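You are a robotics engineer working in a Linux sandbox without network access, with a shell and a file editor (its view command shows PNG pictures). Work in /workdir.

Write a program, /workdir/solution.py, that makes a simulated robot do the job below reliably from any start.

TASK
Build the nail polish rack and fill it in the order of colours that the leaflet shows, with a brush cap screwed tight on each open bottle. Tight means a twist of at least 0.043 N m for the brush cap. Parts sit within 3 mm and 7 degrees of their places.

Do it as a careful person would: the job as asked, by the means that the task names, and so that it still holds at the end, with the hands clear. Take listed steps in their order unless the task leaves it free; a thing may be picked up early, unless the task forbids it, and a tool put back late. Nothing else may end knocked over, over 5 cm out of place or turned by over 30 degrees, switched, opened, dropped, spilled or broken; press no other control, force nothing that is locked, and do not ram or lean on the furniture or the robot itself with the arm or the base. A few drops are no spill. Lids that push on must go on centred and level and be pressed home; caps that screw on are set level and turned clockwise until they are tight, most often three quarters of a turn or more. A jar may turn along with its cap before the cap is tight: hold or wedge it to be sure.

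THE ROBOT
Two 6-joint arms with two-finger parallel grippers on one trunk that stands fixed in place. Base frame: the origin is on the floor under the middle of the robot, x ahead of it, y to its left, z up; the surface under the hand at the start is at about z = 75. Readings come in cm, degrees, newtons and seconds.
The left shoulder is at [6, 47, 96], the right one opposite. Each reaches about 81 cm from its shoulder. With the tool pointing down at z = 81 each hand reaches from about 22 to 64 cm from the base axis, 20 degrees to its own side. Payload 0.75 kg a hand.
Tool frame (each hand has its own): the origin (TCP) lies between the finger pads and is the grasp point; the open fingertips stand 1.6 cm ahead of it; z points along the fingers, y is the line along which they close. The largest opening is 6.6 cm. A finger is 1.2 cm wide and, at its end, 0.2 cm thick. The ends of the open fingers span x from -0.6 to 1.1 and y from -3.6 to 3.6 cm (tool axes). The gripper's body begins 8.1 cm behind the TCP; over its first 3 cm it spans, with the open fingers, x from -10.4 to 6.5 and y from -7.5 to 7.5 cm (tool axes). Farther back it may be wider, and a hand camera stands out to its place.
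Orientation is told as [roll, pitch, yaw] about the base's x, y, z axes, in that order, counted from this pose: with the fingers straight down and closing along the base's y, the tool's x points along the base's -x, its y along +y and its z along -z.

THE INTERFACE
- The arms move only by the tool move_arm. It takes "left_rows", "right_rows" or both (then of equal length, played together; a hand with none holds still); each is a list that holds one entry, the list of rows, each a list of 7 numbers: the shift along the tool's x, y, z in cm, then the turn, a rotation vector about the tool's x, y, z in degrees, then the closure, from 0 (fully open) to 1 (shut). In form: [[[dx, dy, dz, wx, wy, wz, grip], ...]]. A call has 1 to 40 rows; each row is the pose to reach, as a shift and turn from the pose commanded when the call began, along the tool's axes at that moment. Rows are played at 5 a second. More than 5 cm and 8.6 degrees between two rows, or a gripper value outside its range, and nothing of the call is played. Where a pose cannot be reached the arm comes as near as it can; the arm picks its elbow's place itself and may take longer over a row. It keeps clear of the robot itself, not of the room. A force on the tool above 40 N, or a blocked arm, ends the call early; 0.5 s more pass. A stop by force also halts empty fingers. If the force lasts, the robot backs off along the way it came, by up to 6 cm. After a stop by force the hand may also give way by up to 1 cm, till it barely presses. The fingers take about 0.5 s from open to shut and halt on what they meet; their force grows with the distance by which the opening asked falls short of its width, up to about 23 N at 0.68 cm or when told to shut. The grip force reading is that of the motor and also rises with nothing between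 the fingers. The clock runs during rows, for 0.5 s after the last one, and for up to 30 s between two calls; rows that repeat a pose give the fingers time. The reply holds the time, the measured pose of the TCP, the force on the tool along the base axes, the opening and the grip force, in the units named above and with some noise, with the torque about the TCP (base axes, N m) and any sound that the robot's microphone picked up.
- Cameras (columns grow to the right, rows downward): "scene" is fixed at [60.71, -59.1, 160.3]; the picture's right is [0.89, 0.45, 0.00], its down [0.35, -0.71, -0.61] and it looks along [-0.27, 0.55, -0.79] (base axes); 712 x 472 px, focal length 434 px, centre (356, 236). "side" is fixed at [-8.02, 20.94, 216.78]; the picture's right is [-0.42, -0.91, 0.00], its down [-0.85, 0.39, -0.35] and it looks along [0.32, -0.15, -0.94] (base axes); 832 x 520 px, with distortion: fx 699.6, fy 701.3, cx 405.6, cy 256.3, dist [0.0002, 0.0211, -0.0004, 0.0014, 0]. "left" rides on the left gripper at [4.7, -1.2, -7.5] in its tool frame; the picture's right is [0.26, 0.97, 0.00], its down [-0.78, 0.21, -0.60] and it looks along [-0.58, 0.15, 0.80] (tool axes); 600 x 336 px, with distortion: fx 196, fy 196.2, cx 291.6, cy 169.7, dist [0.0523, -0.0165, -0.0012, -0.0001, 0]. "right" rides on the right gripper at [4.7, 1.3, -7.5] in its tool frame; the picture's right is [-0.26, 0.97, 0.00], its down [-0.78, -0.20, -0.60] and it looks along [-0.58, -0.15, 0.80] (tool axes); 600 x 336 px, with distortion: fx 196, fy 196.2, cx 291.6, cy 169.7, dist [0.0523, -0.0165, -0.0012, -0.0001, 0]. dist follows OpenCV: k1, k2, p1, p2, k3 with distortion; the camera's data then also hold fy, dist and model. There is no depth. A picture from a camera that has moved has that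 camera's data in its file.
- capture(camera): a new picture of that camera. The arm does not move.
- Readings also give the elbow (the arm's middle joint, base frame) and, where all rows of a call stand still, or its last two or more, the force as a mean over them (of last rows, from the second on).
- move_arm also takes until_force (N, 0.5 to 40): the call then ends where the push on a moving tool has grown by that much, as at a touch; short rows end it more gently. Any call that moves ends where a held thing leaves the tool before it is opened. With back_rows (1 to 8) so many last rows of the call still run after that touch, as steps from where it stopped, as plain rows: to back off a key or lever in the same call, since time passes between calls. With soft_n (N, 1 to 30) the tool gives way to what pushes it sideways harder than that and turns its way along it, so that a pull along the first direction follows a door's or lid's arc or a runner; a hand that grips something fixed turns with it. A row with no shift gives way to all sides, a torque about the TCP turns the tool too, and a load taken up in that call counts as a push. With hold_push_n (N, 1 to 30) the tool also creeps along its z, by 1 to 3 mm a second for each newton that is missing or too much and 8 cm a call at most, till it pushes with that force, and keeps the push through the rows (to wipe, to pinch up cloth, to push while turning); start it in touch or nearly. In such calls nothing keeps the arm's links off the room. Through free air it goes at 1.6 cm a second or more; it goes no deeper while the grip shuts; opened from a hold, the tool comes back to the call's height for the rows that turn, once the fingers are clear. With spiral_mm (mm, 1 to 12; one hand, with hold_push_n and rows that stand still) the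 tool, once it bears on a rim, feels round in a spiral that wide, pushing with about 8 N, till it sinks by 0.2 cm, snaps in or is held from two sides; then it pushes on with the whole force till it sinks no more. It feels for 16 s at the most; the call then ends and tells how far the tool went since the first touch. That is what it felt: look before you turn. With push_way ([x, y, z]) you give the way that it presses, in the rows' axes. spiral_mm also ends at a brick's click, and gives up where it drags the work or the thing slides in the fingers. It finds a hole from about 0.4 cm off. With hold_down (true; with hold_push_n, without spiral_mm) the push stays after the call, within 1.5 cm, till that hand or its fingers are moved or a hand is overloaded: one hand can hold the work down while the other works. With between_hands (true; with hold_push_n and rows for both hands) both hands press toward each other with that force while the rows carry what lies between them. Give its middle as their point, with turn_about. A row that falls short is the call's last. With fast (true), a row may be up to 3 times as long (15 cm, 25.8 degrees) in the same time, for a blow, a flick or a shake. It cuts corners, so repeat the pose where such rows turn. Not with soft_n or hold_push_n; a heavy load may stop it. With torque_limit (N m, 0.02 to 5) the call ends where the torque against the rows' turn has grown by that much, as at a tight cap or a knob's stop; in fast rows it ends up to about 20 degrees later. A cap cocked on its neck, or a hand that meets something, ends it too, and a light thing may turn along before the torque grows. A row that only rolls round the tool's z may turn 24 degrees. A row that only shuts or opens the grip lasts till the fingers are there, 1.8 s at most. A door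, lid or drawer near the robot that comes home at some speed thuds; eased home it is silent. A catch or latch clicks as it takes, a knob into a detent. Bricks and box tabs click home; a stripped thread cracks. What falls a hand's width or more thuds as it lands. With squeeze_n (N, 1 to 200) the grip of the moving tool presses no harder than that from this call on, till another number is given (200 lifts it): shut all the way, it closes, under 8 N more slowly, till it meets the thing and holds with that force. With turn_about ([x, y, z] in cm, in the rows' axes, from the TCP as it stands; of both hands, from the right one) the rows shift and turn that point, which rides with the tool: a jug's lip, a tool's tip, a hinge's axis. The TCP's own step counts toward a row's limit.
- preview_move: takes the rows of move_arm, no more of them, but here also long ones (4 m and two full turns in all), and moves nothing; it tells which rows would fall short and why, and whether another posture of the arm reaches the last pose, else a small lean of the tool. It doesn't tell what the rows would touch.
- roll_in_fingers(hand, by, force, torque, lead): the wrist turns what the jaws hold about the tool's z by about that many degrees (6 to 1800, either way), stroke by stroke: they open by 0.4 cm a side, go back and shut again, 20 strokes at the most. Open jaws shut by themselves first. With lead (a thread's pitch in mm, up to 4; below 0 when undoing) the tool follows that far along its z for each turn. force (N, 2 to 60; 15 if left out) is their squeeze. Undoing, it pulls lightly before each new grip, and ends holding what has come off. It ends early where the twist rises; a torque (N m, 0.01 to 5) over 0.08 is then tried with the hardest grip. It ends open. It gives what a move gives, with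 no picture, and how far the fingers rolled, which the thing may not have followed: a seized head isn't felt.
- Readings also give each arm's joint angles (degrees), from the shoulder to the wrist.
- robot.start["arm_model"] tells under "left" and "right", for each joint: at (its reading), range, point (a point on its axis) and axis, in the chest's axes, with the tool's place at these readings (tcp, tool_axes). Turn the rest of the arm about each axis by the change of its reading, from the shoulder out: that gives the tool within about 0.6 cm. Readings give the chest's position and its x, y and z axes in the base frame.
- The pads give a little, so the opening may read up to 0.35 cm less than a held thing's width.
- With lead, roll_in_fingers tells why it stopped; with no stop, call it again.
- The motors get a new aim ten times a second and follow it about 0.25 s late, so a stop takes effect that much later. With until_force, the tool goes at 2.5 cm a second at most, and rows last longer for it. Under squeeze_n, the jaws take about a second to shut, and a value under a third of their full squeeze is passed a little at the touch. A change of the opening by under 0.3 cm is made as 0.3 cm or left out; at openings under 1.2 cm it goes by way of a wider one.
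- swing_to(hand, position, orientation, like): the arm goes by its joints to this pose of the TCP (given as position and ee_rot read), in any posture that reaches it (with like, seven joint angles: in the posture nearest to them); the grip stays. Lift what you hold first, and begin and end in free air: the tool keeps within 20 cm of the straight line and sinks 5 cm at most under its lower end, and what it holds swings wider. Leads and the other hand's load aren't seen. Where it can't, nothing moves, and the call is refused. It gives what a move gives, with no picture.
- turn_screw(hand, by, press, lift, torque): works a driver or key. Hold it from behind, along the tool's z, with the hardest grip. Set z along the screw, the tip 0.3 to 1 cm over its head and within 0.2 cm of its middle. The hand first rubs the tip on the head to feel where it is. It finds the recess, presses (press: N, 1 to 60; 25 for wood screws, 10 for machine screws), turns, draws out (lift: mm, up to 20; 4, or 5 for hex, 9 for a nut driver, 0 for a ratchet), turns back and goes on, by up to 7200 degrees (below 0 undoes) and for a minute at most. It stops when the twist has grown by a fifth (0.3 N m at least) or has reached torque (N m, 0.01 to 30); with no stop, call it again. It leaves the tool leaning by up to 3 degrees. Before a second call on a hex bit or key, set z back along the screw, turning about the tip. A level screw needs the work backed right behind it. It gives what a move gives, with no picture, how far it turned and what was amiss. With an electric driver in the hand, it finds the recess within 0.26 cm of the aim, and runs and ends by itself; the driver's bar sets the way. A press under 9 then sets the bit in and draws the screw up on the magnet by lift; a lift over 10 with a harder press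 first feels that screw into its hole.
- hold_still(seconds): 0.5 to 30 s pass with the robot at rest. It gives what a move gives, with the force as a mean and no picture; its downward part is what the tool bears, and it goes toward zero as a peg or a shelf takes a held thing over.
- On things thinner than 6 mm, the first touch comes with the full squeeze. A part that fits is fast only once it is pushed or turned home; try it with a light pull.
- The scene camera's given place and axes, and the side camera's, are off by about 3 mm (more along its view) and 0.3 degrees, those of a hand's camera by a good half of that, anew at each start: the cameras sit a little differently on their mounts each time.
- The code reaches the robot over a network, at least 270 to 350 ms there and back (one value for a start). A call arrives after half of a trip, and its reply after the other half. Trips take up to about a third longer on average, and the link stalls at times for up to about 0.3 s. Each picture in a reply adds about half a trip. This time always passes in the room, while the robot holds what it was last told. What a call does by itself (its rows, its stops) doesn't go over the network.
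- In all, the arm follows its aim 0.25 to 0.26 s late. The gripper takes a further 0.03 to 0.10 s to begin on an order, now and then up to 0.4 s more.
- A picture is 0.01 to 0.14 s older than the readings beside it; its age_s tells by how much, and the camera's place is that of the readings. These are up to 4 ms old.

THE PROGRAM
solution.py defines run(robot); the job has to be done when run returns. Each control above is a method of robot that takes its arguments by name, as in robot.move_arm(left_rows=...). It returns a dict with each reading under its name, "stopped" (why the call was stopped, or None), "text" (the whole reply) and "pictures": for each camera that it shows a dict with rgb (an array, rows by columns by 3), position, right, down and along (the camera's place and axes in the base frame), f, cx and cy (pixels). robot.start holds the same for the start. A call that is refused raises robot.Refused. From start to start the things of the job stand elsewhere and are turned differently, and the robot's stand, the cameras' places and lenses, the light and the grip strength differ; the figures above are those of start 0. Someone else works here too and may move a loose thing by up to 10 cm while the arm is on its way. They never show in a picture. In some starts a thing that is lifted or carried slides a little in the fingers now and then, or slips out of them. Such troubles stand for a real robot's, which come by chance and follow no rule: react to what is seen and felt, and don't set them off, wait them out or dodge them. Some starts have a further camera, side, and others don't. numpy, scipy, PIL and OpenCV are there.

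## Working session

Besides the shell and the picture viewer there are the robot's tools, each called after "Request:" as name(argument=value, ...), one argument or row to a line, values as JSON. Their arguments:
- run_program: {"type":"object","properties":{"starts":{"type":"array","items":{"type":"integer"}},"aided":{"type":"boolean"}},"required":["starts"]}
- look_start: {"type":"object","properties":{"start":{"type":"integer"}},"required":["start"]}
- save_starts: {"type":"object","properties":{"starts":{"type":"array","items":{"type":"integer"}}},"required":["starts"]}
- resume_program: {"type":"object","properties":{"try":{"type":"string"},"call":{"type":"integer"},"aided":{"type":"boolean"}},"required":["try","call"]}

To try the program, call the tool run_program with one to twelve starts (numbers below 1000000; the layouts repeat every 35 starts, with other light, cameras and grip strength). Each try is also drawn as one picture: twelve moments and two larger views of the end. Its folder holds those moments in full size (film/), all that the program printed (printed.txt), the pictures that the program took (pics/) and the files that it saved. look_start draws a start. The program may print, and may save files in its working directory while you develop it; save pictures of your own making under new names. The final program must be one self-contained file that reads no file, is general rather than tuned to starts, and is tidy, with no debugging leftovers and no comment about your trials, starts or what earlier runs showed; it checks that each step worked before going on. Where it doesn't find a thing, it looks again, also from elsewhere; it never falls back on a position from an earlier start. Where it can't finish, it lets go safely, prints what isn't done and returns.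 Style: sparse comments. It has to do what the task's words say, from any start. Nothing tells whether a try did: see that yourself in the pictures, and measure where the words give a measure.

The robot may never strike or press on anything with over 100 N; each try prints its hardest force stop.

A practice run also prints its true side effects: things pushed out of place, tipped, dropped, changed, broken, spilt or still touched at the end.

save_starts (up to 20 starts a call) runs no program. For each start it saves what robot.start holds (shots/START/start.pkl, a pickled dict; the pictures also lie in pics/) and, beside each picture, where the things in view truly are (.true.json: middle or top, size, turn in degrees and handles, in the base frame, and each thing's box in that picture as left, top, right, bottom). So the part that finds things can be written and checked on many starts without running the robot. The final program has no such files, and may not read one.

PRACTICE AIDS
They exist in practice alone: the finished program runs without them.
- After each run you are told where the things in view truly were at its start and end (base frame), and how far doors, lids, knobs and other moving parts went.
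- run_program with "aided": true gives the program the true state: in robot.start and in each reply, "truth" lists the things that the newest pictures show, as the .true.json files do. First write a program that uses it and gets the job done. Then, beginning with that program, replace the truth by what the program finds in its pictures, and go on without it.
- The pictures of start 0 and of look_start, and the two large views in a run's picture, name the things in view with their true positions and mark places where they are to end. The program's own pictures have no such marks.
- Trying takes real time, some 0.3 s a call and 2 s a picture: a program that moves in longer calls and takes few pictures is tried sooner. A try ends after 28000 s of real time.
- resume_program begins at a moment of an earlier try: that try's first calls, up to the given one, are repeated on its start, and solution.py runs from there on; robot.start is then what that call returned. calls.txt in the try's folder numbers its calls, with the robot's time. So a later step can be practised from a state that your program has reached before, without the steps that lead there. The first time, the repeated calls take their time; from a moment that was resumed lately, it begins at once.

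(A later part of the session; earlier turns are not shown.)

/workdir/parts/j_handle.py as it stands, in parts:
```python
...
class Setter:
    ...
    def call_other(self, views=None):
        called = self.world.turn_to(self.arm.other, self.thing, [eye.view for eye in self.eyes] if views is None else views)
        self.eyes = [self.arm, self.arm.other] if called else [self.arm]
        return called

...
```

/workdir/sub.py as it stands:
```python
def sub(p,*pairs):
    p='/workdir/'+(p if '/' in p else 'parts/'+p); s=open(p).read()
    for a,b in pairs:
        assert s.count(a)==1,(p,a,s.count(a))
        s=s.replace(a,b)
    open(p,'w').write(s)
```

View /workdir/runs/050_start2/film.png

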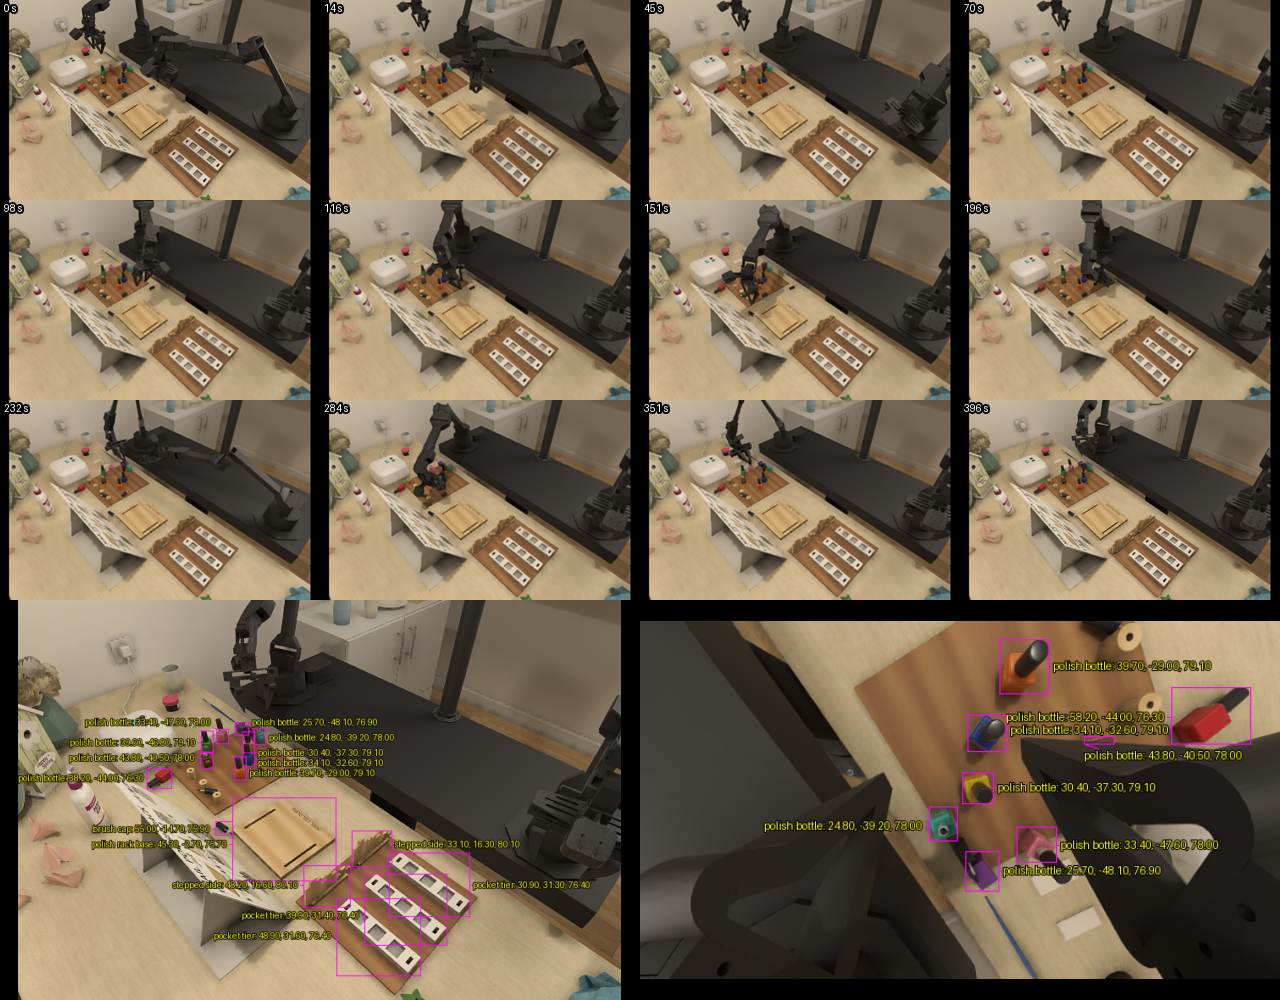

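```bash
cd /workdir; cat v/c1.py; python3 v/c1.py 049 | head -70; grep -n "def cap_places" -A16 parts/i_plan.py; grep -n "class Place" -A45 parts/i_plan.py
```

```text
import re,glob,sys
import numpy as np
def vec(s): return np.array(re.findall(r'-?\d+\.?\d*',s),float)
tot=0;bad=0
for d in sorted(sum([glob.glob('/workdir/runs/%s_*'%p) for p in sys.argv[1].split(',')],[])):
    cur=None
    for l in open(d+'/log.txt'):
        if l.startswith('LEG'):
            cur={'h':[],'b':[],'in':None,'F':0,'tilt':re.search(r'tilts (\S+) (\S+)',l).group(2)} if l.startswith('LEG cap') and ' True w' in l else None
        elif cur is not None:
            if l.startswith('in hand'): cur['in']=vec(l.split(']')[0])[4]
            if l.startswith('hover'): cur['h'].append(vec(l.split(']')[0]))
            if l.startswith('brush'): cur['b'].append(vec(l.split(']')[0]))
            if l.startswith('press'): cur['F']=max(cur['F'],vec(l.split('F')[1].split(']')[0])[2])
            if l.startswith(('END','TROUBLE')):
                tot+=1
                ok=l.startswith('END') and len(cur['h'])==1 and len(cur['b'])==1 and cur['b'][0][2]<1.0 and np.hypot(*cur['b'][0][:2])<.3 and cur['F']<12
                if not ok and cur['h']:
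                    bad+=1; print(d[-11:],'tilt',cur['tilt'],'in',cur['in'],'hov',len(cur['h']),'brush',*cur['b'][:3],'F',cur['F'],l.strip()[:60])
                cur=None
print(tot,bad)
049_start49 tilt 59.62 in 1.96 hov 2 brush [ 0.1  -0.04  0.77] F 10.0 END cap [ 0.16 -0.09  0.07] 1.72
049_start49 tilt 37.87 in -0.47 hov 2 brush [-0.07  0.04  0.7 ] F 13.0 END cap [0.01 0.02 0.1 ] 0.52
049_start51 tilt 36.91 in 3.46 hov 1 brush [0.17 0.21 1.69] F 26.0 TROUBLE the cap is held the wrong way round 745
049_start51 tilt 45.00 in -0.77 hov 1 brush [-0.07  0.06  0.8 ] F 16.0 END cap [-0.01  0.61  0.1 ] 4.10
049_start53 tilt 37.09 in 2.68 hov 2 brush [ 0.08 -0.02  0.87] F 10.0 END cap [-0.13  0.45  0.19] 3.83
049_start56 tilt 59.88 in -2.09 hov 3 brush [-0.59  0.23  1.73] [0.09 0.08 0.59] F 9.0 END cap [-0.56 -0.02 -0.11] 1.43
049_start57 tilt 60.00 in -1.67 hov 1 brush [-0.21 -0.09  0.55] F 13.0 END cap [0.2  0.48 0.3 ] 14.25
049_start57 tilt 45.14 in 2.36 hov 1 brush [ 0.03 -0.1   0.61] F 9.0 TROUBLE the cap is held the wrong way round 801
049_start61 tilt 44.32 in 5.93 hov 1 brush [ 0.1  -0.14  1.73] F 25.0 END cap [-0.19  0.27 -0.43] 0.57
049_start79 tilt 37.73 in 4.97 hov 2 brush [-0.76 -0.06  1.89] [-0.03 -0.11  0.59] F 10.0 END cap [-0.4  -0.13  0.23] 1.46
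049_start81 tilt 59.29 in 0.17 hov 1 brush F 3.0 TROUBLE the cap is held the wrong way round 578
049_start81 tilt 44.62 in -0.25 hov 1 brush [-0.02 -0.05  0.7 ] F 8.0 TROUBLE the cap does not sit right 651
049_start81 tilt 58.55 in -0.19 hov 1 brush [-0.07 -0.01  0.73] F 6.0 TROUBLE the cap does not sit right 770
049_start81 tilt 36.57 in 0.52 hov 6 brush F 36.0 TROUBLE the brown bottle does not take the cap 1009
049_start81 tilt 29.50 in 0.09 hov 1 brush [-0.52 -0.19  1.43] F 12.0 END cap [ 0.27  0.45 -0.37] 2.10
049_start81 tilt 42.79 in -0.67 hov 1 brush [0.05 0.3  1.41] F 6.0 END cap [-0.07 -0.1  -0.22] 0.51
65 16
219:def cap_places(bottle):
220-    mouths = np.array([NECK_TOP - BRUSH_TIP, NECK_TOP]) - CAP_SEAT - CAP_REST
221-    return [Place(bottle, flat(0, 0, CAP_SEAT + CAP_REST, a), (0, 0, BRUSH_TIP), list(mouths), slack=0.65) for a in ALL_ROUND]
222-
223-
224-def levelled(R):
225-    """The nearest orientation with one axis upright."""
226-    k = np.abs(R[2]).argmax()
227-    axis = R[:, k] * np.sign(R[2, k])
228-    return turn(unit(cross(axis, UP)) * angle(axis, UP)) @ R
229-
230-
231-def rest_places(world, thing, count=7, hanging=False):
232-    """Groups of like places at which a thing can be set down on the way, in the open;
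233-    or at which it can be let go just as it is hanging in the fingers."""
234-    if thing.kind == 'side' and not hanging:
235-        return [[side_place(holder, local, False)] for holder, local in side_stands(world, thing)]
161:class Place:
162-    """Where a thing is to go. Its point lead meets a rim at each of the heights in mouths."""
163-
164-    def __init__(self, holder, local, lead=(0, 0, 0), mouths=(), sway=0.0, twirl=0.0, slack=0.3, final=True):
165-        self.holder, self.local, self.lead, self.mouths = holder, local, np.array(lead, float), mouths
166-        self.sway, self.twirl, self.slack, self.final = sway, twirl, slack, final
167-
168-    @property
169-    def T(self):
170-        return self.local if self.holder is None else self.holder.T @ self.local
171-
172-    def offset(self, thing, point=None):
173-        point = self.lead if point is None else point
174-        return apply(thing.T, point) - apply(self.T, point)
175-
176-    def rise(self, thing):
177-        """How far any part of the thing stands above where it belongs."""
178-        ends = thing.shape.skin * (0, 0, 1) if thing.kind == 'cap' else thing.shape.skin
179-        return self.offset(thing, ends)[:, 2].max()
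180-
181-    def holds(self, thing, leeway=0.2):
182-        ends = np.array([self.lead, thing.shape.solids[0, :3]]) if thing.kind == 'cap' else thing.shape.skin
183-        return np.linalg.norm(self.offset(thing, ends)[:, :2], axis=1).max() < 0.9 and -1.2 < self.rise(thing) < self.slack + leeway
184-
185-
186-def tier_pose(row):
187-    return shift(0, ROW_Y + row * ROW_PITCH, SIDE_HEIGHT + SIDE_STEP + row * ROW_RISE + 0.8)
188-
189-
190-def pocket_pose(row, column):
191-    return tier_pose(row) @ shift(column * POCKET_PITCH, 0, 0.8 - POCKET_DEPTH)
192-
193-
194-def side_place(holder, local, final=True):
195-    return Place(holder, local, (0, 0, -4.4), [1.0], 0.12, 3, final=final)
196-
197-
198-def side_places(base, x):
199-    return [side_place(base, shift(x, ROW_Y, SIDE_HEIGHT))]
200-
201-
202-def side_stands(world, side):
203-    """The ways in which a side can stand in a free holder of its tray, or in a free slot of the base."""
204-    stands = [(world.all('tray')[0], flat(x, y, 4.5, yaw)) for x, y in HOLDERS for yaw in (-90, 90)]
205-    stands += [(world.all('base')[0], flat(x, ROW_Y, SIDE_HEIGHT, yaw)) for x in both(SLOT_X) for yaw in (0, 180)]
206-    others = [t for t in world.all('side') if t is not side]
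```

```bash
cd /workdir; cat parts/g_world.py
```

```text
# ---------------------------------------------------------------- the room, and ways through it

ROOM = np.array([solid((15, 140), both(120), (TABLE - 20, TABLE)), solid((-40, 17.8), both(61), (70, 83.2)),
                 *(rod(6.5, (83, 100), *shoulder[:2]) for shoulder in SHOULDER.values())])
END_FOR_END = pose(rx(180), CAP_LENGTH * UP)
PARKED = {'left': np.array([8.0, -20, 115, 0, 80, 0]), 'right': np.array([-8.0, -20, 115, 0, 80, 0])}


def limb(a, b, radius):
    return pose(frame(b - a, UP + 0.01 * EY), a), np.array([rod(radius, (-radius, norm(b - a) + radius))])


def forearm_skin(arm, q):
    elbow, wrist = links(q)[2][2:4]
    middle = elbow + np.linspace(0, 1, 7)[:, None] * (wrist - elbow)
    return apply(arm.mount, (middle[:, None] + 3.5 * np.vstack([np.eye(3), -np.eye(3)])).reshape(-1, 3))


def arm_skin(arm, q, tool_points):
    return np.vstack([apply(arm.pose_of(q), tool_points), forearm_skin(arm, q)])


def joint_room(q):
    """Degrees left to the nearest limit."""
    return -np.inf if q is None else min((q - JOINT_LOW).min(), (JOINT_HIGH - q).min())


class World:
    def __init__(self, robot):
        self.robot, self.known = robot, Filter()
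        self.arms = {name: Arm(robot, self.known, name) for name in SHOULDER}
        self.things, self.unseen, self.kept_free = [], [], []
        self.middle, self.edge = None, 0.0
        left, right = self.arms.values()
        left.other, right.other = right, left

    def add(self, kind, shape, T, spread, colour=None):
        self.things.append(Thing(self.known, kind, shape, T, spread, colour))
        return self.things[-1]

    def expect(self, kind, shape, near, colour=None):
        """Add a thing that is yet to be found."""
        thing = self.add(kind, shape, NOWHERE, ROUGHLY, colour)
        thing.last_seen = near
        return thing

    def forget(self, thing):
        self.things.remove(thing)
        self.known.spare.append(thing.part)

    def all(self, kind):
        return [t for t in self.things if t.kind == kind]

    def loose(self):
        return [t for t in self.things if t.kind in ('side', 'tier', 'bottle', 'cap') and not t.place and not t.missing]

    def nearest_first(self, point):
        return sorted(self.arms.values(), key=lambda arm: norm(point - SHOULDER[arm.name]))

    def body_of(self, arm, stance=None, width=None):
        stance = stance or arm.stance
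        shoulder, _, elbow, wrist = apply(arm.mount, links(stance.q)[2][:4])
        return [(arm.pose_at(stance), gripper_solids(arm.width if width is None else width)),
                limb(shoulder, elbow, 4.5), limb(elbow, wrist, 3.5)]

    def obstacles(self, arm=None, without=()):
        placed = [(pose(), ROOM)] + self.unseen + [(t.T, t.shape.solids) for t in self.things if t not in without]
        return Solids(placed + (self.body_of(arm.other) if arm else []))

    def scenery(self, arms, thing):
        bodies = [part for arm in arms for part in self.body_of(arm)]
        caps = [(t.T, t.shape.solids[np.equal(t.shape.paints, 2)]) for t in self.things if t.shape.paints and t is not thing]
        platform = pose(), np.array([solid((-40, self.edge), both(61), (70, 83.2))])
        return Scenery([(t.T, t.shape.solids) for t in self.things] + bodies + [(pose(), ROOM[1:])], bodies + caps + [platform])

    def blockers(self, view, thing=None):
        fresh = view.arm is None or view.stance is view.arm.stance
        return self.scenery([arm for arm in self.arms.values() if fresh and arm is not view.arm], thing)

    def raised(self, arm, q, height, back=0.0):
        T = arm.pose_of(q)
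        home = unit((SHOULDER[arm.name] - T[:3, 3]) * (1, 1, 0))
        for inward in (0, 0.15, 0.4, 0.8, 1.5):
            found = arm.solve(shift(height * UP + (height * inward + back) * home) @ T)
            if joint_room(found) > -4:
                return found
        return q - np.array([0, 1.2 * height, 0, 0, 0, 0])

    def route(self, arm, goal):
        """Joint angles to go through so that the arm and what it holds stay clear of everything, or None."""
        solids = self.obstacles(arm, [arm.held])
        points = gripper_skin(arm.width)[::2]
        if arm.held:
            points = np.vstack([points, apply(arm.held.local, arm.held.shape.skin)])

        def room(q):
            skin = arm_skin(arm, q, points)
            over_table = (arm.pose_of(q)[0, 3] - self.edge) / 2 if arm.held else 3.0
            return min(solids.distance(skin, 3.0).min(), over_table)

        ends = [(arm.pose_of(q)[:3, 3], min(room(q), 2.5) - 0.25) for q in (arm.q, goal)]

        def shortfall(a, b):
            far, turned = gap(forward(a), forward(b))
            worst = 0.0
            for s in np.linspace(0, 1, int(max(far / 1.5, turned / 8, np.abs(b - a).max() / 8)) + 3)[1:]:
                q = a + (b - a) * s
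                at = arm.pose_of(q)[:3, 3]
                worst = max(worst, min(2.5, *(least + 0.25 * norm(at - p) for p, least in ends)) - room(q))
            return worst

        low, high = sorted(p[2] for p, _ in ends)
        best = (np.inf, None)
        levels = (low + 3, high + 3, high + 6, high + 10, high + 15, high + 22, high + 30)
        for back, level in [(0, None), *itertools.product((0, 8, 16), levels)]:
            stops = [arm.q, goal]
            if level is not None:
                stops[1:1] = [self.raised(arm, q, max(level - p[2], 0), back) for q, (p, _) in zip(stops, ends)]
            worst = max(shortfall(a, b) for a, b in zip(stops, stops[1:]))
            if worst < best[0]:
                best = (worst, stops[1:])
            if worst == 0:
                break
        return best[1] if best[0] < 1.5 else None

    def go(self, arm, goal, speed=1.0):
        q = goal if goal.ndim == 1 else arm.solve(goal)
        if joint_room(q) < -5:
            raise Failed('a pose is out of reach')
        if np.abs(q - arm.q).max() < 0.3:
            return
        other = arm.other
        stops = self.route(arm, q) if self.apart(arm, q) > 3 else None
        if stops is None and not self.parked(other):
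            self.park(other)
        stops = stops or self.route(arm, q)
        if stops is None:
            raise Failed('there is no free way')
        if arm.sweep(stops, speed)['stopped']:
            raise Failed('the arm was stopped on its way')

    def apart(self, arm, q):
        """How far the arm would be from the other one."""
        return Solids(self.body_of(arm.other)).distance(arm_skin(arm, q, gripper_skin(arm.width)), 8).min()

    def parked(self, arm):
        return np.abs(arm.q - PARKED[arm.name]).max() < 6

    def park(self, arm):
        if not self.parked(arm):
            stops = self.route(arm, PARKED[arm.name])
            if stops is None or arm.sweep(stops)['stopped']:
                raise Failed('an arm cannot be drawn back')

    def open_up(self, arm):
        """Open the fingers wide, once they are clear of everything."""
        if arm.grip > 0:
            if self.obstacles(arm).distance(apply(arm.T, gripper_skin(OPEN))).min() < 1.5:
                self.go(arm, self.raised(arm, arm.q, 8))
            arm.open_to(OPEN)

    def viewpoint(self, arm, solids, target, distance, direction, roll, room=3.0):
        """Joint angles that put the arm's camera at a distance and direction from a point, or None."""
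        ray = -unit(np.asarray(direction, float))
        away = unit((target - SHOULDER[arm.name]) * (1, 1, 0))
        aim = frame(np.array([-0.4, -0.14 * np.sign(arm.eye[1, 3]), 1]), -EX)
        R = frame(ray, away + 0.3 * UP) @ rz(roll) @ aim.T
        q = arm.solve(pose(R, target - distance * ray - R @ arm.eye[:3, 3]))
        if joint_room(q) < 0 or solids.distance(arm_skin(arm, q, gripper_skin(arm.width)), room + 1).min() < room:
            return None
        return q

    def vantage(self, arm, thing, also=()):
        """Joint angles from which the arm's camera best pins a thing down, together with other views."""
        solids, view = self.obstacles(arm, [arm.held]), copy.copy(arm.view)
        blockers, view.arm, T = self.scenery([arm.other], thing), None, thing.T
        points = thing.shape.skin[::len(thing.shape.skin) // 20] if thing.kind != 'cap' else np.array([BRUSH_TIP * UP, 0 * UP])
        moves = np.vstack([adjoint(shift(-p))[:3] for p in points])

        def information(view):
            sight = Sight(view, thing.shape.edges[::2], inv(view.T) @ T, blockers)
            if sight.count < 8:
                return np.zeros((6, 6))
            J = sight.lay(np.zeros(6))[2]
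            H = J.T @ (J * sight.share[:, None]) * min(1, 12 / sight.count)
            depth = np.r_[unit(inv(sight.seen)[:3, 3] - points.mean(0)), 0, 0, 0]
            return H - np.outer(H @ depth, H @ depth) / (depth @ H @ depth + 1)

        known = np.diag([4, 4, 4, 0.02, 0.02, 0.02]) + sum(information(other) for other in also)

        def cost(q):
            view.given = arm.pose_of(q) @ arm.eye
            return np.log(dots(moves @ np.linalg.inv(known + information(view)), moves).mean()) + np.abs(q - arm.q).max() / 400

        def is_new(q):
            return all(other.arm is not arm or norm((arm.pose_of(q) @ arm.eye - other.T)[:3, 3]) > 9 for other in also)

        found = [(cost(arm.q) - 0.3, arm.q)] if self.apart(arm, arm.q) > 4 and is_new(arm.q) else []
        for distance, around, up in itertools.product((15, 20, 26), range(0, 360, 30), (8, 22, 38, 55)):
            direction = heading(around + 2 * up) + np.tan(up * RAD) * UP
            for roll in (0, 60, -60, 120, -120, 180):
                q = self.viewpoint(arm, solids, thing.middle, distance, direction, roll)
                if q is not None and self.apart(arm, q) > 4 and is_new(q):
                    found.append((cost(q), q))
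                    break
        return [q for _, q in sorted(found, key=lambda f: f[0])]

    def turn_to(self, arm, thing, also=()):
        """Bring the arm's camera to see a thing, without making the other arm move."""
        for q in self.vantage(arm, thing, also)[:5]:
            stops = [] if q is arm.q else self.route(arm, q)
            if stops is not None:
                return not stops or not arm.sweep(stops)['stopped']
        return False

    def find_fingers(self, arm, view):
        """Refine where the camera sits on the hand."""
        match = fit(self.known, arm, finger_edges(), [View.unmasked(view)])
        if match and match.support > 0.6:
            believe(self.known, match)
            view.mask_fingers()

    def match(self, thing, views):
        match = fit(self.known, thing, thing.shape.edges, views, self.blockers, thing.likeness)
        if match and thing.kind == 'bottle' and match.support < 0.6 and match.blur < 3.5 and match.total > 40:
            # Seen at a slant, the glass mirrors the table and loses its colour.
            plain = fit(self.known, thing, thing.shape.edges, views, self.blockers)
            log('      plain', match.support, plain.support)  #dbg
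            plain.support -= 0.15
            return max(match, plain, key=lambda m: m.support)
        if match and thing.kind == 'cap' and not thing.holder:
            # A cap looks much the same end for end, but for its brush.
            thing.reframe(END_FOR_END)
            other = fit(self.known, thing, thing.shape.edges, views, self.blockers, thing.likeness)
            log('      ends', match.support, match.brush(), other and other.support, other and other.brush())  #dbg
            if other and other.brush() > max(match.brush() + 15 - 30 * (other.support - match.support), 4):
                log('      REVERSED')  #dbg
                return other
            thing.reframe(END_FOR_END)
        return match

    def track(self, thing, views, margin=0.0, fewest=12):
        """Refine a thing's pose. True if it was found, False if it is not there, None if it is out of sight."""
        match = self.match(thing, views)
        if match is None or match.total < fewest:
            return None
        found = bool(match.support > thing.least_support + margin and match.surprise < 45)
        log('     ', str(thing), 'b%.1f n%d s%.2f x%.0f' % (match.blur, match.total, match.support, match.surprise), '' if found else 'NO')  #dbg
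        snap(self, thing, match, found)  #dbg
        if found:
            believe(self.known, match)
        return found

    def settle(self, thing, guesses, spread, views, least=None):
        """Try a thing at several poses and keep the one that fits best. True if any does."""
        tried = []
        for T in guesses:
            thing.put(T, spread)
            match = fit(self.known, thing, thing.shape.edges, views, self.blockers, thing.likeness)
            if match and match.total > 12:
                tried.append((match.merit, T, match))
        _, T, match = max(tried, key=lambda t: t[0], default=(0, thing.T, None))
        thing.put(T, spread)
        log('     settle', str(thing), np.array([t[0] for t in tried]))  #dbg
        if match is None or match.support < (least or thing.least_support):
            return False
        believe(self.known, match)
        return True

    def fixed_views(self):
        names = [name for name in self.robot.start['pictures'] if name not in self.arms]
        return [View(self.robot.capture(camera=name)['pictures'][name]) for name in names]

    def look(self, *arms, but=None):
        """New pictures, in which the trays and the rack show where the cameras are."""
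        views = [arm.look() for arm in arms]
        marks = self.all('base') + self.all('tray') + [t for t in self.all('side') + self.all('tier') if t.place]
        missed = [m for m in marks if m is not but and self.track(m, views, max(0.6 - m.least_support, 0)) is False]
        self.follow_rack([mark for mark in missed if mark.kind == 'tier'], views)
        return views

    def follow_rack(self, tiers, views):
        """Where tiers are not found, the whole rack may have been pushed."""
        before = self.known.P.copy()
        self.all('base')[0].doubt((0.4, 0.4, 0, 0, 0, 2))
        if not any([self.track(tier, views, 0.03, 60) for tier in tiers]):
            self.known.P[:] = before
        elif True: log('RACK FOLLOWED')  #dbg
```

```bash
cd /workdir; cat > /tmp/e1.py <<'E'
from sub import sub
sub('j_handle.py',("""        self.eyes = [self.arm, self.arm.other] if called else [self.arm]
""","""        if called:
            self.eyes = [self.arm, self.arm.other]
"""))
E
PYTHONPATH=. python3 /tmp/e1.py; python3 build.py src/harness.py src/dev.py; rm -f resume.txt.bak; cat resume.txt; cat src/dev.py
```

```text
041_start23 603
def state(a):
    r = a.robot.last; h = a.name
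    return 'F %s w %.2f' % (np.round(r.get(h + '_mean force', r[h + '_ft_force']), 0), a.width)
NAMES = {'tier': 'pocket tier', 'side': 'stepped side', 'base': 'polish rack base', 'bottle': 'polish bottle', 'cap': 'brush cap'}
def true_of(W, t):
    T = W.robot.truth
    if not T: return ''
    B = [x for x in T if x['name'] == NAMES['base']]; L = [x for x in T if x['name'] == NAMES[t.kind]]
    if not B or not L: return 'unseen'
    fix = flat(*B[0]['centre'], B[0]['yaw']) @ inv(W.all('base')[0].T)
    c = (0, 0, {'bottle': 3.55 if t.shape is BOTTLE[True] else 2.4, 'cap': .5}.get(t.kind, 0))
    goal = t.T if t.place is None else t.place.T if t.kind != 'bottle' else W.all('base')[0].T @ t.holder.place.local @ t.place.local
    c = apply(fix @ goal, c); u = min(L, key=lambda x: norm(x['centre'] - c))
    return 'TRUE %s tilt %.1f' % (u['centre'] - c, u['tilt']) if norm(u['centre'] - c) < 3 else 'unseen'
def snap(W, t, match, found):
    if found and (match.support > t.least_support + 0.12 or t.kind in ('tray', 'base')): return
    if not found and t.kind in ('tray', 'base', 'side', 'tier') and match.total < 60 and not isinstance(t.holder, Arm): return
    os.makedirs('snap', exist_ok=True); ims = []
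    for s, e in zip(match.sights, match.error.reshape(-1, 6)):
        a, b = s.lay(np.zeros(6))[0], s.lay(e)[0]; lo, hi = b.min(0) - 25, b.max(0) + 25; c = (lo + hi) / 2; k = 320 / max(hi - lo)
        M = np.array([[k, 0, 160 - k * c[0]], [0, k, 160 - k * c[1]]])
        im = cv2.warpAffine(np.uint8(255 * (s.view.rgb[..., ::-1] / 255.) ** .7), M, (320, 320), flags=cv2.INTER_CUBIC)
        for P, col in ((a, (255, 80, 0)), (b, (0, 255, 0) if found else (0, 0, 255))):
            for u in P @ M[:, :2].T + M[:, 2]: cv2.circle(im, (int(u[0] * 16), int(u[1] * 16)), 12, col, -1, cv2.LINE_AA, 4)
        cv2.putText(im, '%d %s n%d s%.2f x%.0f' % (W.robot.n, t, match.total, match.support, match.surprise), (3, 14), 0, .45, (0, 255, 255), 1); ims.append(im)
    cv2.imwrite('snap/%04d_%s_%d_%d.jpg' % (W.robot.n, t.kind, found, match.support * 100), np.hstack(ims[:3]))
def run(robot):
    global JOB, survey
    JOB = job = resumed(robot) or Job(Counted(robot))
    if job.order: survey = lambda w: job.order
    job.__dict__.setdefault('trouble', '')
    for t in job.world.things:
        for k, v in (('mirages', []), ('turned', 0.0), ('tight', True)): t.__dict__.setdefault(k, v)
    job.world.known.__dict__.setdefault('spare', [])
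    try:
        if 'trial' in globals(): return trial(job)
        job.do(); job.lay_down(); print('DONE', job.undone()); log('DONE', job.undone(), job.world.robot.time)
    except Exception as e:
        log(traceback.format_exc()); print('FAIL', e); checkpoint('failed')
```

Request:
run_program(
  starts=[48,50,54,58,63,64],
)

```text
start 48: the program ran to its end; ended at 2195 s after 1047 calls; force stops 0; side effects: none; picture: runs/051_start48/film.png
truly, at the start (base frame, cm): polish rack base middle [53.2, 6.1, 75.7], turned -109.0 degrees; stepped side middle [41.9, 24.5, 80.1], turned -90.0 degrees; stepped side middle [57.1, 24.5, 80.1], turned -90.0 degrees; pocket tier middle [40.0, 39.5, 76.4], turned -90.0 degrees; pocket tier middle [49.0, 39.5, 76.4], turned -90.0 degrees; pocket tier middle [63.1, 40.9, 76.4], turned -121.0 degrees; polish bottle middle [47.8, -29.8, 79.1], turned -61.0 degrees; polish bottle middle [51.4, -10.8, 79.1], turned 74.0 degrees; polish bottle middle [36.7, -28.8, 79.1], turned 8.0 degrees; polish bottle middle [53.3, -43.1, 76.3], turned -153.0 degrees; polish bottle middle [36.2, -14.4, 78.0], turned 122.0 degrees; polish bottle middle [54.2, -24.4, 79.1], turned -111.0 degrees; polish bottle middle [59.3, -37.0, 78.0], turned -95.0 degrees; polish bottle middle [63.5, -26.4, 78.0], turned 4.0 degrees; polish bottle middle [57.5, -29.6, 78.0], turned -18.0 degrees; brush cap middle [58.2, -10.6, 76.5], turned -139.0 degrees
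truly, at the end (base frame, cm): polish rack base middle [41.1, 3.4, 75.7], turned 70.0 degrees; stepped side middle [37.2, -3.8, 79.9], turned 70.0 degrees; stepped side middle [42.9, 11.6, 79.9], turned 70.0 degrees; pocket tier middle [44.4, 2.2, 78.5], turned 70.0 degrees; pocket tier middle [40.1, 3.8, 81.1], turned 70.0 degrees; pocket tier middle [35.7, 5.6, 83.7], turned -111.0 degrees; polish bottle middle [42.7, -2.2, 81.6], turned -21.0 degrees; polish bottle middle [44.4, 2.2, 81.6], turned 69.0 degrees; polish bottle middle [46.0, 6.7, 81.6], turned -20.0 degrees; polish bottle middle [38.4, -0.6, 84.2], turned -22.0 degrees; polish bottle middle [40.1, 3.9, 83.1], turned -111.0 degrees; polish bottle middle [41.7, 8.3, 84.2], turned -113.0 degrees; polish bottle middle [34.0, 1.1, 85.7], turned -24.0 degrees; polish bottle middle [35.7, 5.6, 85.7], turned 66.0 degrees; polish bottle middle [37.4, 10.1, 85.7], turned -24.0 degrees; brush cap middle [37.4, 10.1, 87.5], turned 170.0 degrees
DONE []

start 50: the program ran to its end; ended at 1815 s after 864 calls; force stops 0; side effects: none; picture: runs/051_start50/film.png
truly, at the start (base frame, cm): polish rack base middle [44.2, 8.2, 75.7], turned -83.0 degrees; stepped side middle [36.9, 24.5, 80.1], turned -90.0 degrees; stepped side middle [52.1, 24.5, 80.1], turned -90.0 degrees; pocket tier middle [35.0, 39.5, 76.4], turned -90.0 degrees; pocket tier middle [43.6, 35.7, 76.4], turned -96.0 degrees; pocket tier middle [59.8, 39.6, 76.4], turned -177.0 degrees; polish bottle middle [38.3, -27.8, 79.1], turned 104.0 degrees; polish bottle middle [37.4, -11.5, 79.1], turned 35.0 degrees; polish bottle middle [37.0, -22.1, 79.1], turned -146.0 degrees; polish bottle middle [33.8,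 -31.4, 79.1], turned 12.0 degrees; polish bottle middle [29.7, -9.4, 77.8], turned -138.0 degrees; polish bottle middle [35.5, -37.8, 79.1], turned 176.0 degrees; polish bottle middle [43.3, -33.3, 78.0], turned 45.0 degrees; polish bottle middle [49.9, -33.9, 78.0], turned -76.0 degrees; polish bottle middle [42.9, -16.8, 78.0], turned -16.0 degrees; brush cap middle [60.5, 2.7, 75.9], turned 139.0 degrees
truly, at the end (base frame, cm): polish rack base middle [35.3, 2.1, 75.7], turned -7.0 degrees; stepped side middle [43.6, 2.3, 79.9], turned -7.0 degrees; stepped side middle [27.3, 4.3, 79.9], turned -7.0 degrees; pocket tier middle [35.5, 3.3, 81.1], turned 173.0 degrees; pocket tier middle [34.9, -1.3, 78.5], turned -7.0 degrees; pocket tier middle [36.0, 8.0, 83.7], turned 173.0 degrees; polish bottle middle [30.1, -0.6, 81.6], turned 172.0 degrees; polish bottle middle [34.8, -1.3, 81.6], turned 82.0 degrees; polish bottle middle [39.7, -1.8, 81.6], turned 172.0 degrees; polish bottle middle [30.7, 3.9, 84.2], turned 82.0 degrees; polish bottle middle [35.5, 3.3, 83.1], turned 169.0 degrees; polish bottle middle [40.3, 2.8, 84.2], turned 172.0 degrees; polish bottle middle [31.2, 8.6, 85.7], turned 79.0 degrees; polish bottle middle [36.0, 8.0, 85.7], turned 170.0 degrees; polish bottle middle [40.8, 7.3, 85.7], turned -101.0 degrees; brush cap middle [31.2, 8.6, 87.5], turned -161.0 degrees
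DONE []

start 54: the program ran to its end; ended at 1972 s after 937 calls; force stops 0; side effects: none; picture: runs/051_start54/film.png
truly, at the start (base frame, cm): polish rack base middle [42.7, 6.5, 75.7], turned -87.0 degrees; stepped side middle [36.9, 24.5, 80.1], turned -90.0 degrees; stepped side middle [52.1, 24.5, 80.1], turned -90.0 degrees; pocket tier middle [35.0, 47.2, 76.4], turned 102.0 degrees; pocket tier middle [44.0, 39.5, 76.4], turned -90.0 degrees; pocket tier middle [58.8, 36.1, 76.4], turned -4.0 degrees; polish bottle middle [35.5, -12.8, 79.1], turned 88.0 degrees; polish bottle middle [59.4, -37.4, 79.1], turned 144.0 degrees; polish bottle middle [30.7, -33.8, 79.1], turned 18.0 degrees; polish bottle middle [53.6, -22.7, 79.1], turned -29.0 degrees; polish bottle middle [34.5, -19.3, 78.0], turned -2.0 degrees; polish bottle middle [39.6, -20.7, 79.1], turned -123.0 degrees; polish bottle middle [41.0, -40.2, 77.7], turned -67.0 degrees; polish bottle middle [29.8, -20.0, 78.0], turned 107.0 degrees; polish bottle middle [44.1, -25.9, 78.0], turned 169.0 degrees; brush cap middle [55.5, -8.1, 75.9], turned -77.0 degrees
truly, at the end (base frame, cm): polish rack base middle [35.1, 1.5, 75.7], turned 3.0 degrees; stepped side middle [43.2, 3.0, 79.9], turned 3.0 degrees; stepped side middle [26.9, 2.2, 79.9], turned 3.0 degrees; pocket tier middle [35.2, -2.1, 78.5], turned -177.0 degrees; pocket tier middle [35.0, 2.6, 81.1], turned -177.0 degrees; pocket tier middle [34.8, 7.3, 83.7], turned 3.0 degrees; polish bottle middle [30.4, -2.4, 81.6], turned -178.0 degrees; polish bottle middle [35.2, -2.0, 81.6], turned 3.0 degrees; polish bottle middle [40.0, -1.8, 81.6], turned 2.0 degrees; polish bottle middle [30.3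, 2.4, 84.2], turned -177.0 degrees; polish bottle middle [35.0, 2.6, 83.1], turned 89.0 degrees; polish bottle middle [39.7, 2.8, 84.2], turned 3.0 degrees; polish bottle middle [30.0, 7.1, 85.7], turned 89.0 degrees; polish bottle middle [34.8, 7.3, 85.7], turned 1.0 degrees; polish bottle middle [39.6, 7.6, 85.7], turned -179.0 degrees; brush cap middle [35.0, 2.6, 84.9], turned -89.0 degrees
DONE []

start 58: the program ran to its end; ended at 183 s after 75 calls; force stops 0; side effects: none; picture: runs/051_start58/film.png
truly, at the start (base frame, cm): polish rack base middle [42.1, 6.9, 75.7], turned -3.0 degrees; stepped side middle [36.9, 24.5, 80.1], turned -90.0 degrees; stepped side middle [52.1, 24.5, 80.1], turned -90.0 degrees; pocket tier middle [35.0, 39.5, 76.4], turned -90.0 degrees; pocket tier middle [41.5, 45.8, 76.4], turned -96.0 degrees; pocket tier middle [54.7, 43.0, 76.4], turned -142.0 degrees; polish bottle middle [49.6, -11.0, 79.1], turned -75.0 degrees; polish bottle middle [44.6, -12.4, 79.1], turned 176.0 degrees; polish bottle middle [42.7, -19.5, 79.1], turned 156.0 degrees; polish bottle middle [65.1, -23.9, 76.3], turned 166.0 degrees; polish bottle middle [32.4, -31.5, 78.0], turned 25.0 degrees; polish bottle middle [31.6, -43.0, 76.3], turned -26.0 degrees; polish bottle middle [26.5, -25.3, 76.3], turned -81.0 degrees; polish bottle middle [39.7, -13.1, 78.0], turned -43.0 degrees; polish bottle middle [34.3, -11.6, 78.0], turned -21.0 degrees; brush cap middle [59.2, -7.6, 75.9], turned 142.0 degrees
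truly, at the end (base frame, cm): polish rack base middle [42.1, 6.9, 75.7], turned -3.0 degrees; stepped side middle [36.9, 24.5, 80.1], turned -90.0 degrees; stepped side middle [52.1, 24.5, 80.1], turned -90.0 degrees; pocket tier middle [35.0, 39.5, 76.4], turned -90.0 degrees; pocket tier middle [41.5, 45.8, 76.4], turned -96.0 degrees; pocket tier middle [54.7, 43.0, 76.4], turned -142.0 degrees; polish bottle middle [49.6, -11.0, 79.1], turned -75.0 degrees; polish bottle middle [44.6, -12.4, 79.1], turned 176.0 degrees; polish bottle middle [42.7, -19.5, 79.1], turned 156.0 degrees; polish bottle middle [65.1, -23.9, 76.3], turned 166.0 degrees; polish bottle middle [32.4, -31.5, 78.0], turned 25.0 degrees; polish bottle middle [31.6, -43.0, 76.3], turned -26.0 degrees; polish bottle middle [26.5, -25.3, 76.3], turned -81.0 degrees; polish bottle middle [39.7, -13.1, 78.0], turned -43.0 degrees; polish bottle middle [34.3, -11.6, 78.0], turned -21.0 degrees; brush cap middle [59.2, -7.6, 75.9], turned 142.0 degrees
FAIL the leaflet cannot be read

start 63: the program ran to its end; ended at 2255 s after 1061 calls; force stops 0; side effects: none; picture: runs/051_start63/film.png
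truly, at the start (base frame, cm): polish rack base middle [43.8, -5.3, 75.7], turned -92.0 degrees; stepped side middle [31.2, 11.8, 80.1], turned -90.0 degrees; stepped side middle [46.4, 11.9, 80.1], turned -90.0 degrees; pocket tier middle [29.8, 31.8, 76.4], turned -96.0 degrees; pocket tier middle [38.2, 26.8, 76.4], turned -90.0 degrees; pocket tier middle [56.4, 28.5, 76.3], turned 150.0 degrees; polish bottle middle [44.6, -44.0, 79.1], turned 107.0 degrees; polish bottle middle [33.4, -20.4, 76.3], turned -180.0 degrees; polish bottle middle [49.3, -45.5, 79.1], turned 27.0 degrees; polish bottle middle [48.3, -38.3, 79.1], turned 151.0 degrees; polish bottle middle [28.3, -34.6, 78.0], turned -19.0 degrees; polish bottle middle [29.7, -42.1, 79.1], turned 47.0 degrees; polish bottle middle [24.7, -50.6, 78.0], turned 8.0 degrees; polish bottle middle [31.0, -55.2, 77.7], turned 146.0 degrees; polish bottle middle [44.9, -27.0, 78.0], turned 118.0 degrees; brush cap middle [53.2, -30.3, 76.5], turned -135.0 degrees
truly, at the end (base frame, cm): polish rack base middle [30.4, -5.1, 75.7], turned -104.0 degrees; stepped side middle [29.5, -13.4, 79.9], turned -105.0 degrees; stepped side middle [33.7, 2.5, 79.9], turned -105.0 degrees; pocket tier middle [27.0, -4.2, 78.5], turned -105.0 degrees; pocket tier middle [31.6, -5.4, 81.1], turned 75.0 degrees; pocket tier middle [36.1, -6.6, 83.7], turned 75.0 degrees; polish bottle middle [28.2, 0.3, 81.6], turned 75.0 degrees; polish bottle middle [26.9, -4.3, 81.6], turned 75.0 degrees; polish bottle middle [25.8, -8.8, 81.6], turned -105.0 degrees; polish bottle middle [32.8, -0.7, 84.2], turned 75.0 degrees; polish bottle middle [31.6, -5.4, 83.1], turned -108.0 degrees; polish bottle middle [30.4, -10.0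, 84.2], turned 75.0 degrees; polish bottle middle [37.3, -2.0, 85.7], turned -17.0 degrees; polish bottle middle [36.1, -6.6, 85.7], turned -18.0 degrees; polish bottle middle [34.9, -11.2, 85.7], turned -109.0 degrees; brush cap middle [34.9, -11.2, 87.5], turned -19.0 degrees
Trouble: the orange bottle has slipped out of the fingers.
Trouble: the cap is not where it was.
Trouble: the cap is not between the fingers.
DONE []

start 64: the program ran to its end; ended at 2161 s after 1001 calls; force stops 0; side effects: none; picture: runs/051_start64/film.png
truly, at the start (base frame, cm): polish rack base middle [44.0, 4.4, 75.7], turned -88.0 degrees; stepped side middle [32.4, 19.8, 80.1], turned -87.0 degrees; stepped side middle [47.5, 20.6, 80.1], turned -87.0 degrees; pocket tier middle [31.2, 37.1, 76.4], turned 95.0 degrees; pocket tier middle [38.7, 35.2, 76.4], turned -87.0 degrees; pocket tier middle [52.7, 39.0, 76.4], turned -16.0 degrees; polish bottle middle [59.0, -44.7, 76.3], turned 63.0 degrees; polish bottle middle [36.6, -37.2, 79.1], turned -96.0 degrees; polish bottle middle [39.9, -16.3, 79.1], turned 72.0 degrees; polish bottle middle [35.1, -19.1, 79.1], turned -176.0 degrees; polish bottle middle [21.0, -31.8, 76.3], turned -108.0 degrees; polish bottle middle [30.4, -26.4, 79.1], turned 135.0 degrees; polish bottle middle [30.8, -41.5, 78.0], turned -54.0 degrees; polish bottle middle [30.3, -16.7, 78.0], turned -46.0 degrees; polish bottle middle [48.4, -41.1, 78.0], turned -78.0 degrees; brush cap middle [57.0, -16.3, 75.9], turned 18.0 degrees
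truly, at the end (base frame, cm): polish rack base middle [30.7, 3.7, 75.7], turned -100.0 degrees; stepped side middle [30.4, -4.6, 79.9], turned -100.0 degrees; stepped side middle [33.3, 11.6, 79.9], turned -100.0 degrees; pocket tier middle [36.5, 2.6, 83.7], turned 79.0 degrees; pocket tier middle [31.9, 3.5, 81.1], turned -100.0 degrees; pocket tier middle [27.3, 4.4, 78.5], turned 80.0 degrees; polish bottle middle [28.2, 9.0, 81.6], turned 170.0 degrees; polish bottle middle [27.2, 4.4, 81.6], turned -10.0 degrees; polish bottle middle [26.4, -0.4, 81.6], turned -101.0 degrees; polish bottle middle [32.8, 8.2, 84.2], turned 169.0 degrees; polish bottle middle [31.9, 3.5, 83.1], turned 76.0 degrees; polish bottle middle [30.9, -1.3, 84.2], turned 169.0 degrees; polish bottle middle [37.4, 7.4, 85.7], turned -104.0 degrees; polish bottle middle [36.5, 2.6, 85.7], turned -104.0 degrees; polish bottle middle [35.6, -2.1, 85.7], turned -14.0 degrees; brush cap middle [35.6, -2.1, 87.5], turned -179.0 degrees
Trouble: the cap is not where it was.
DONE []
```

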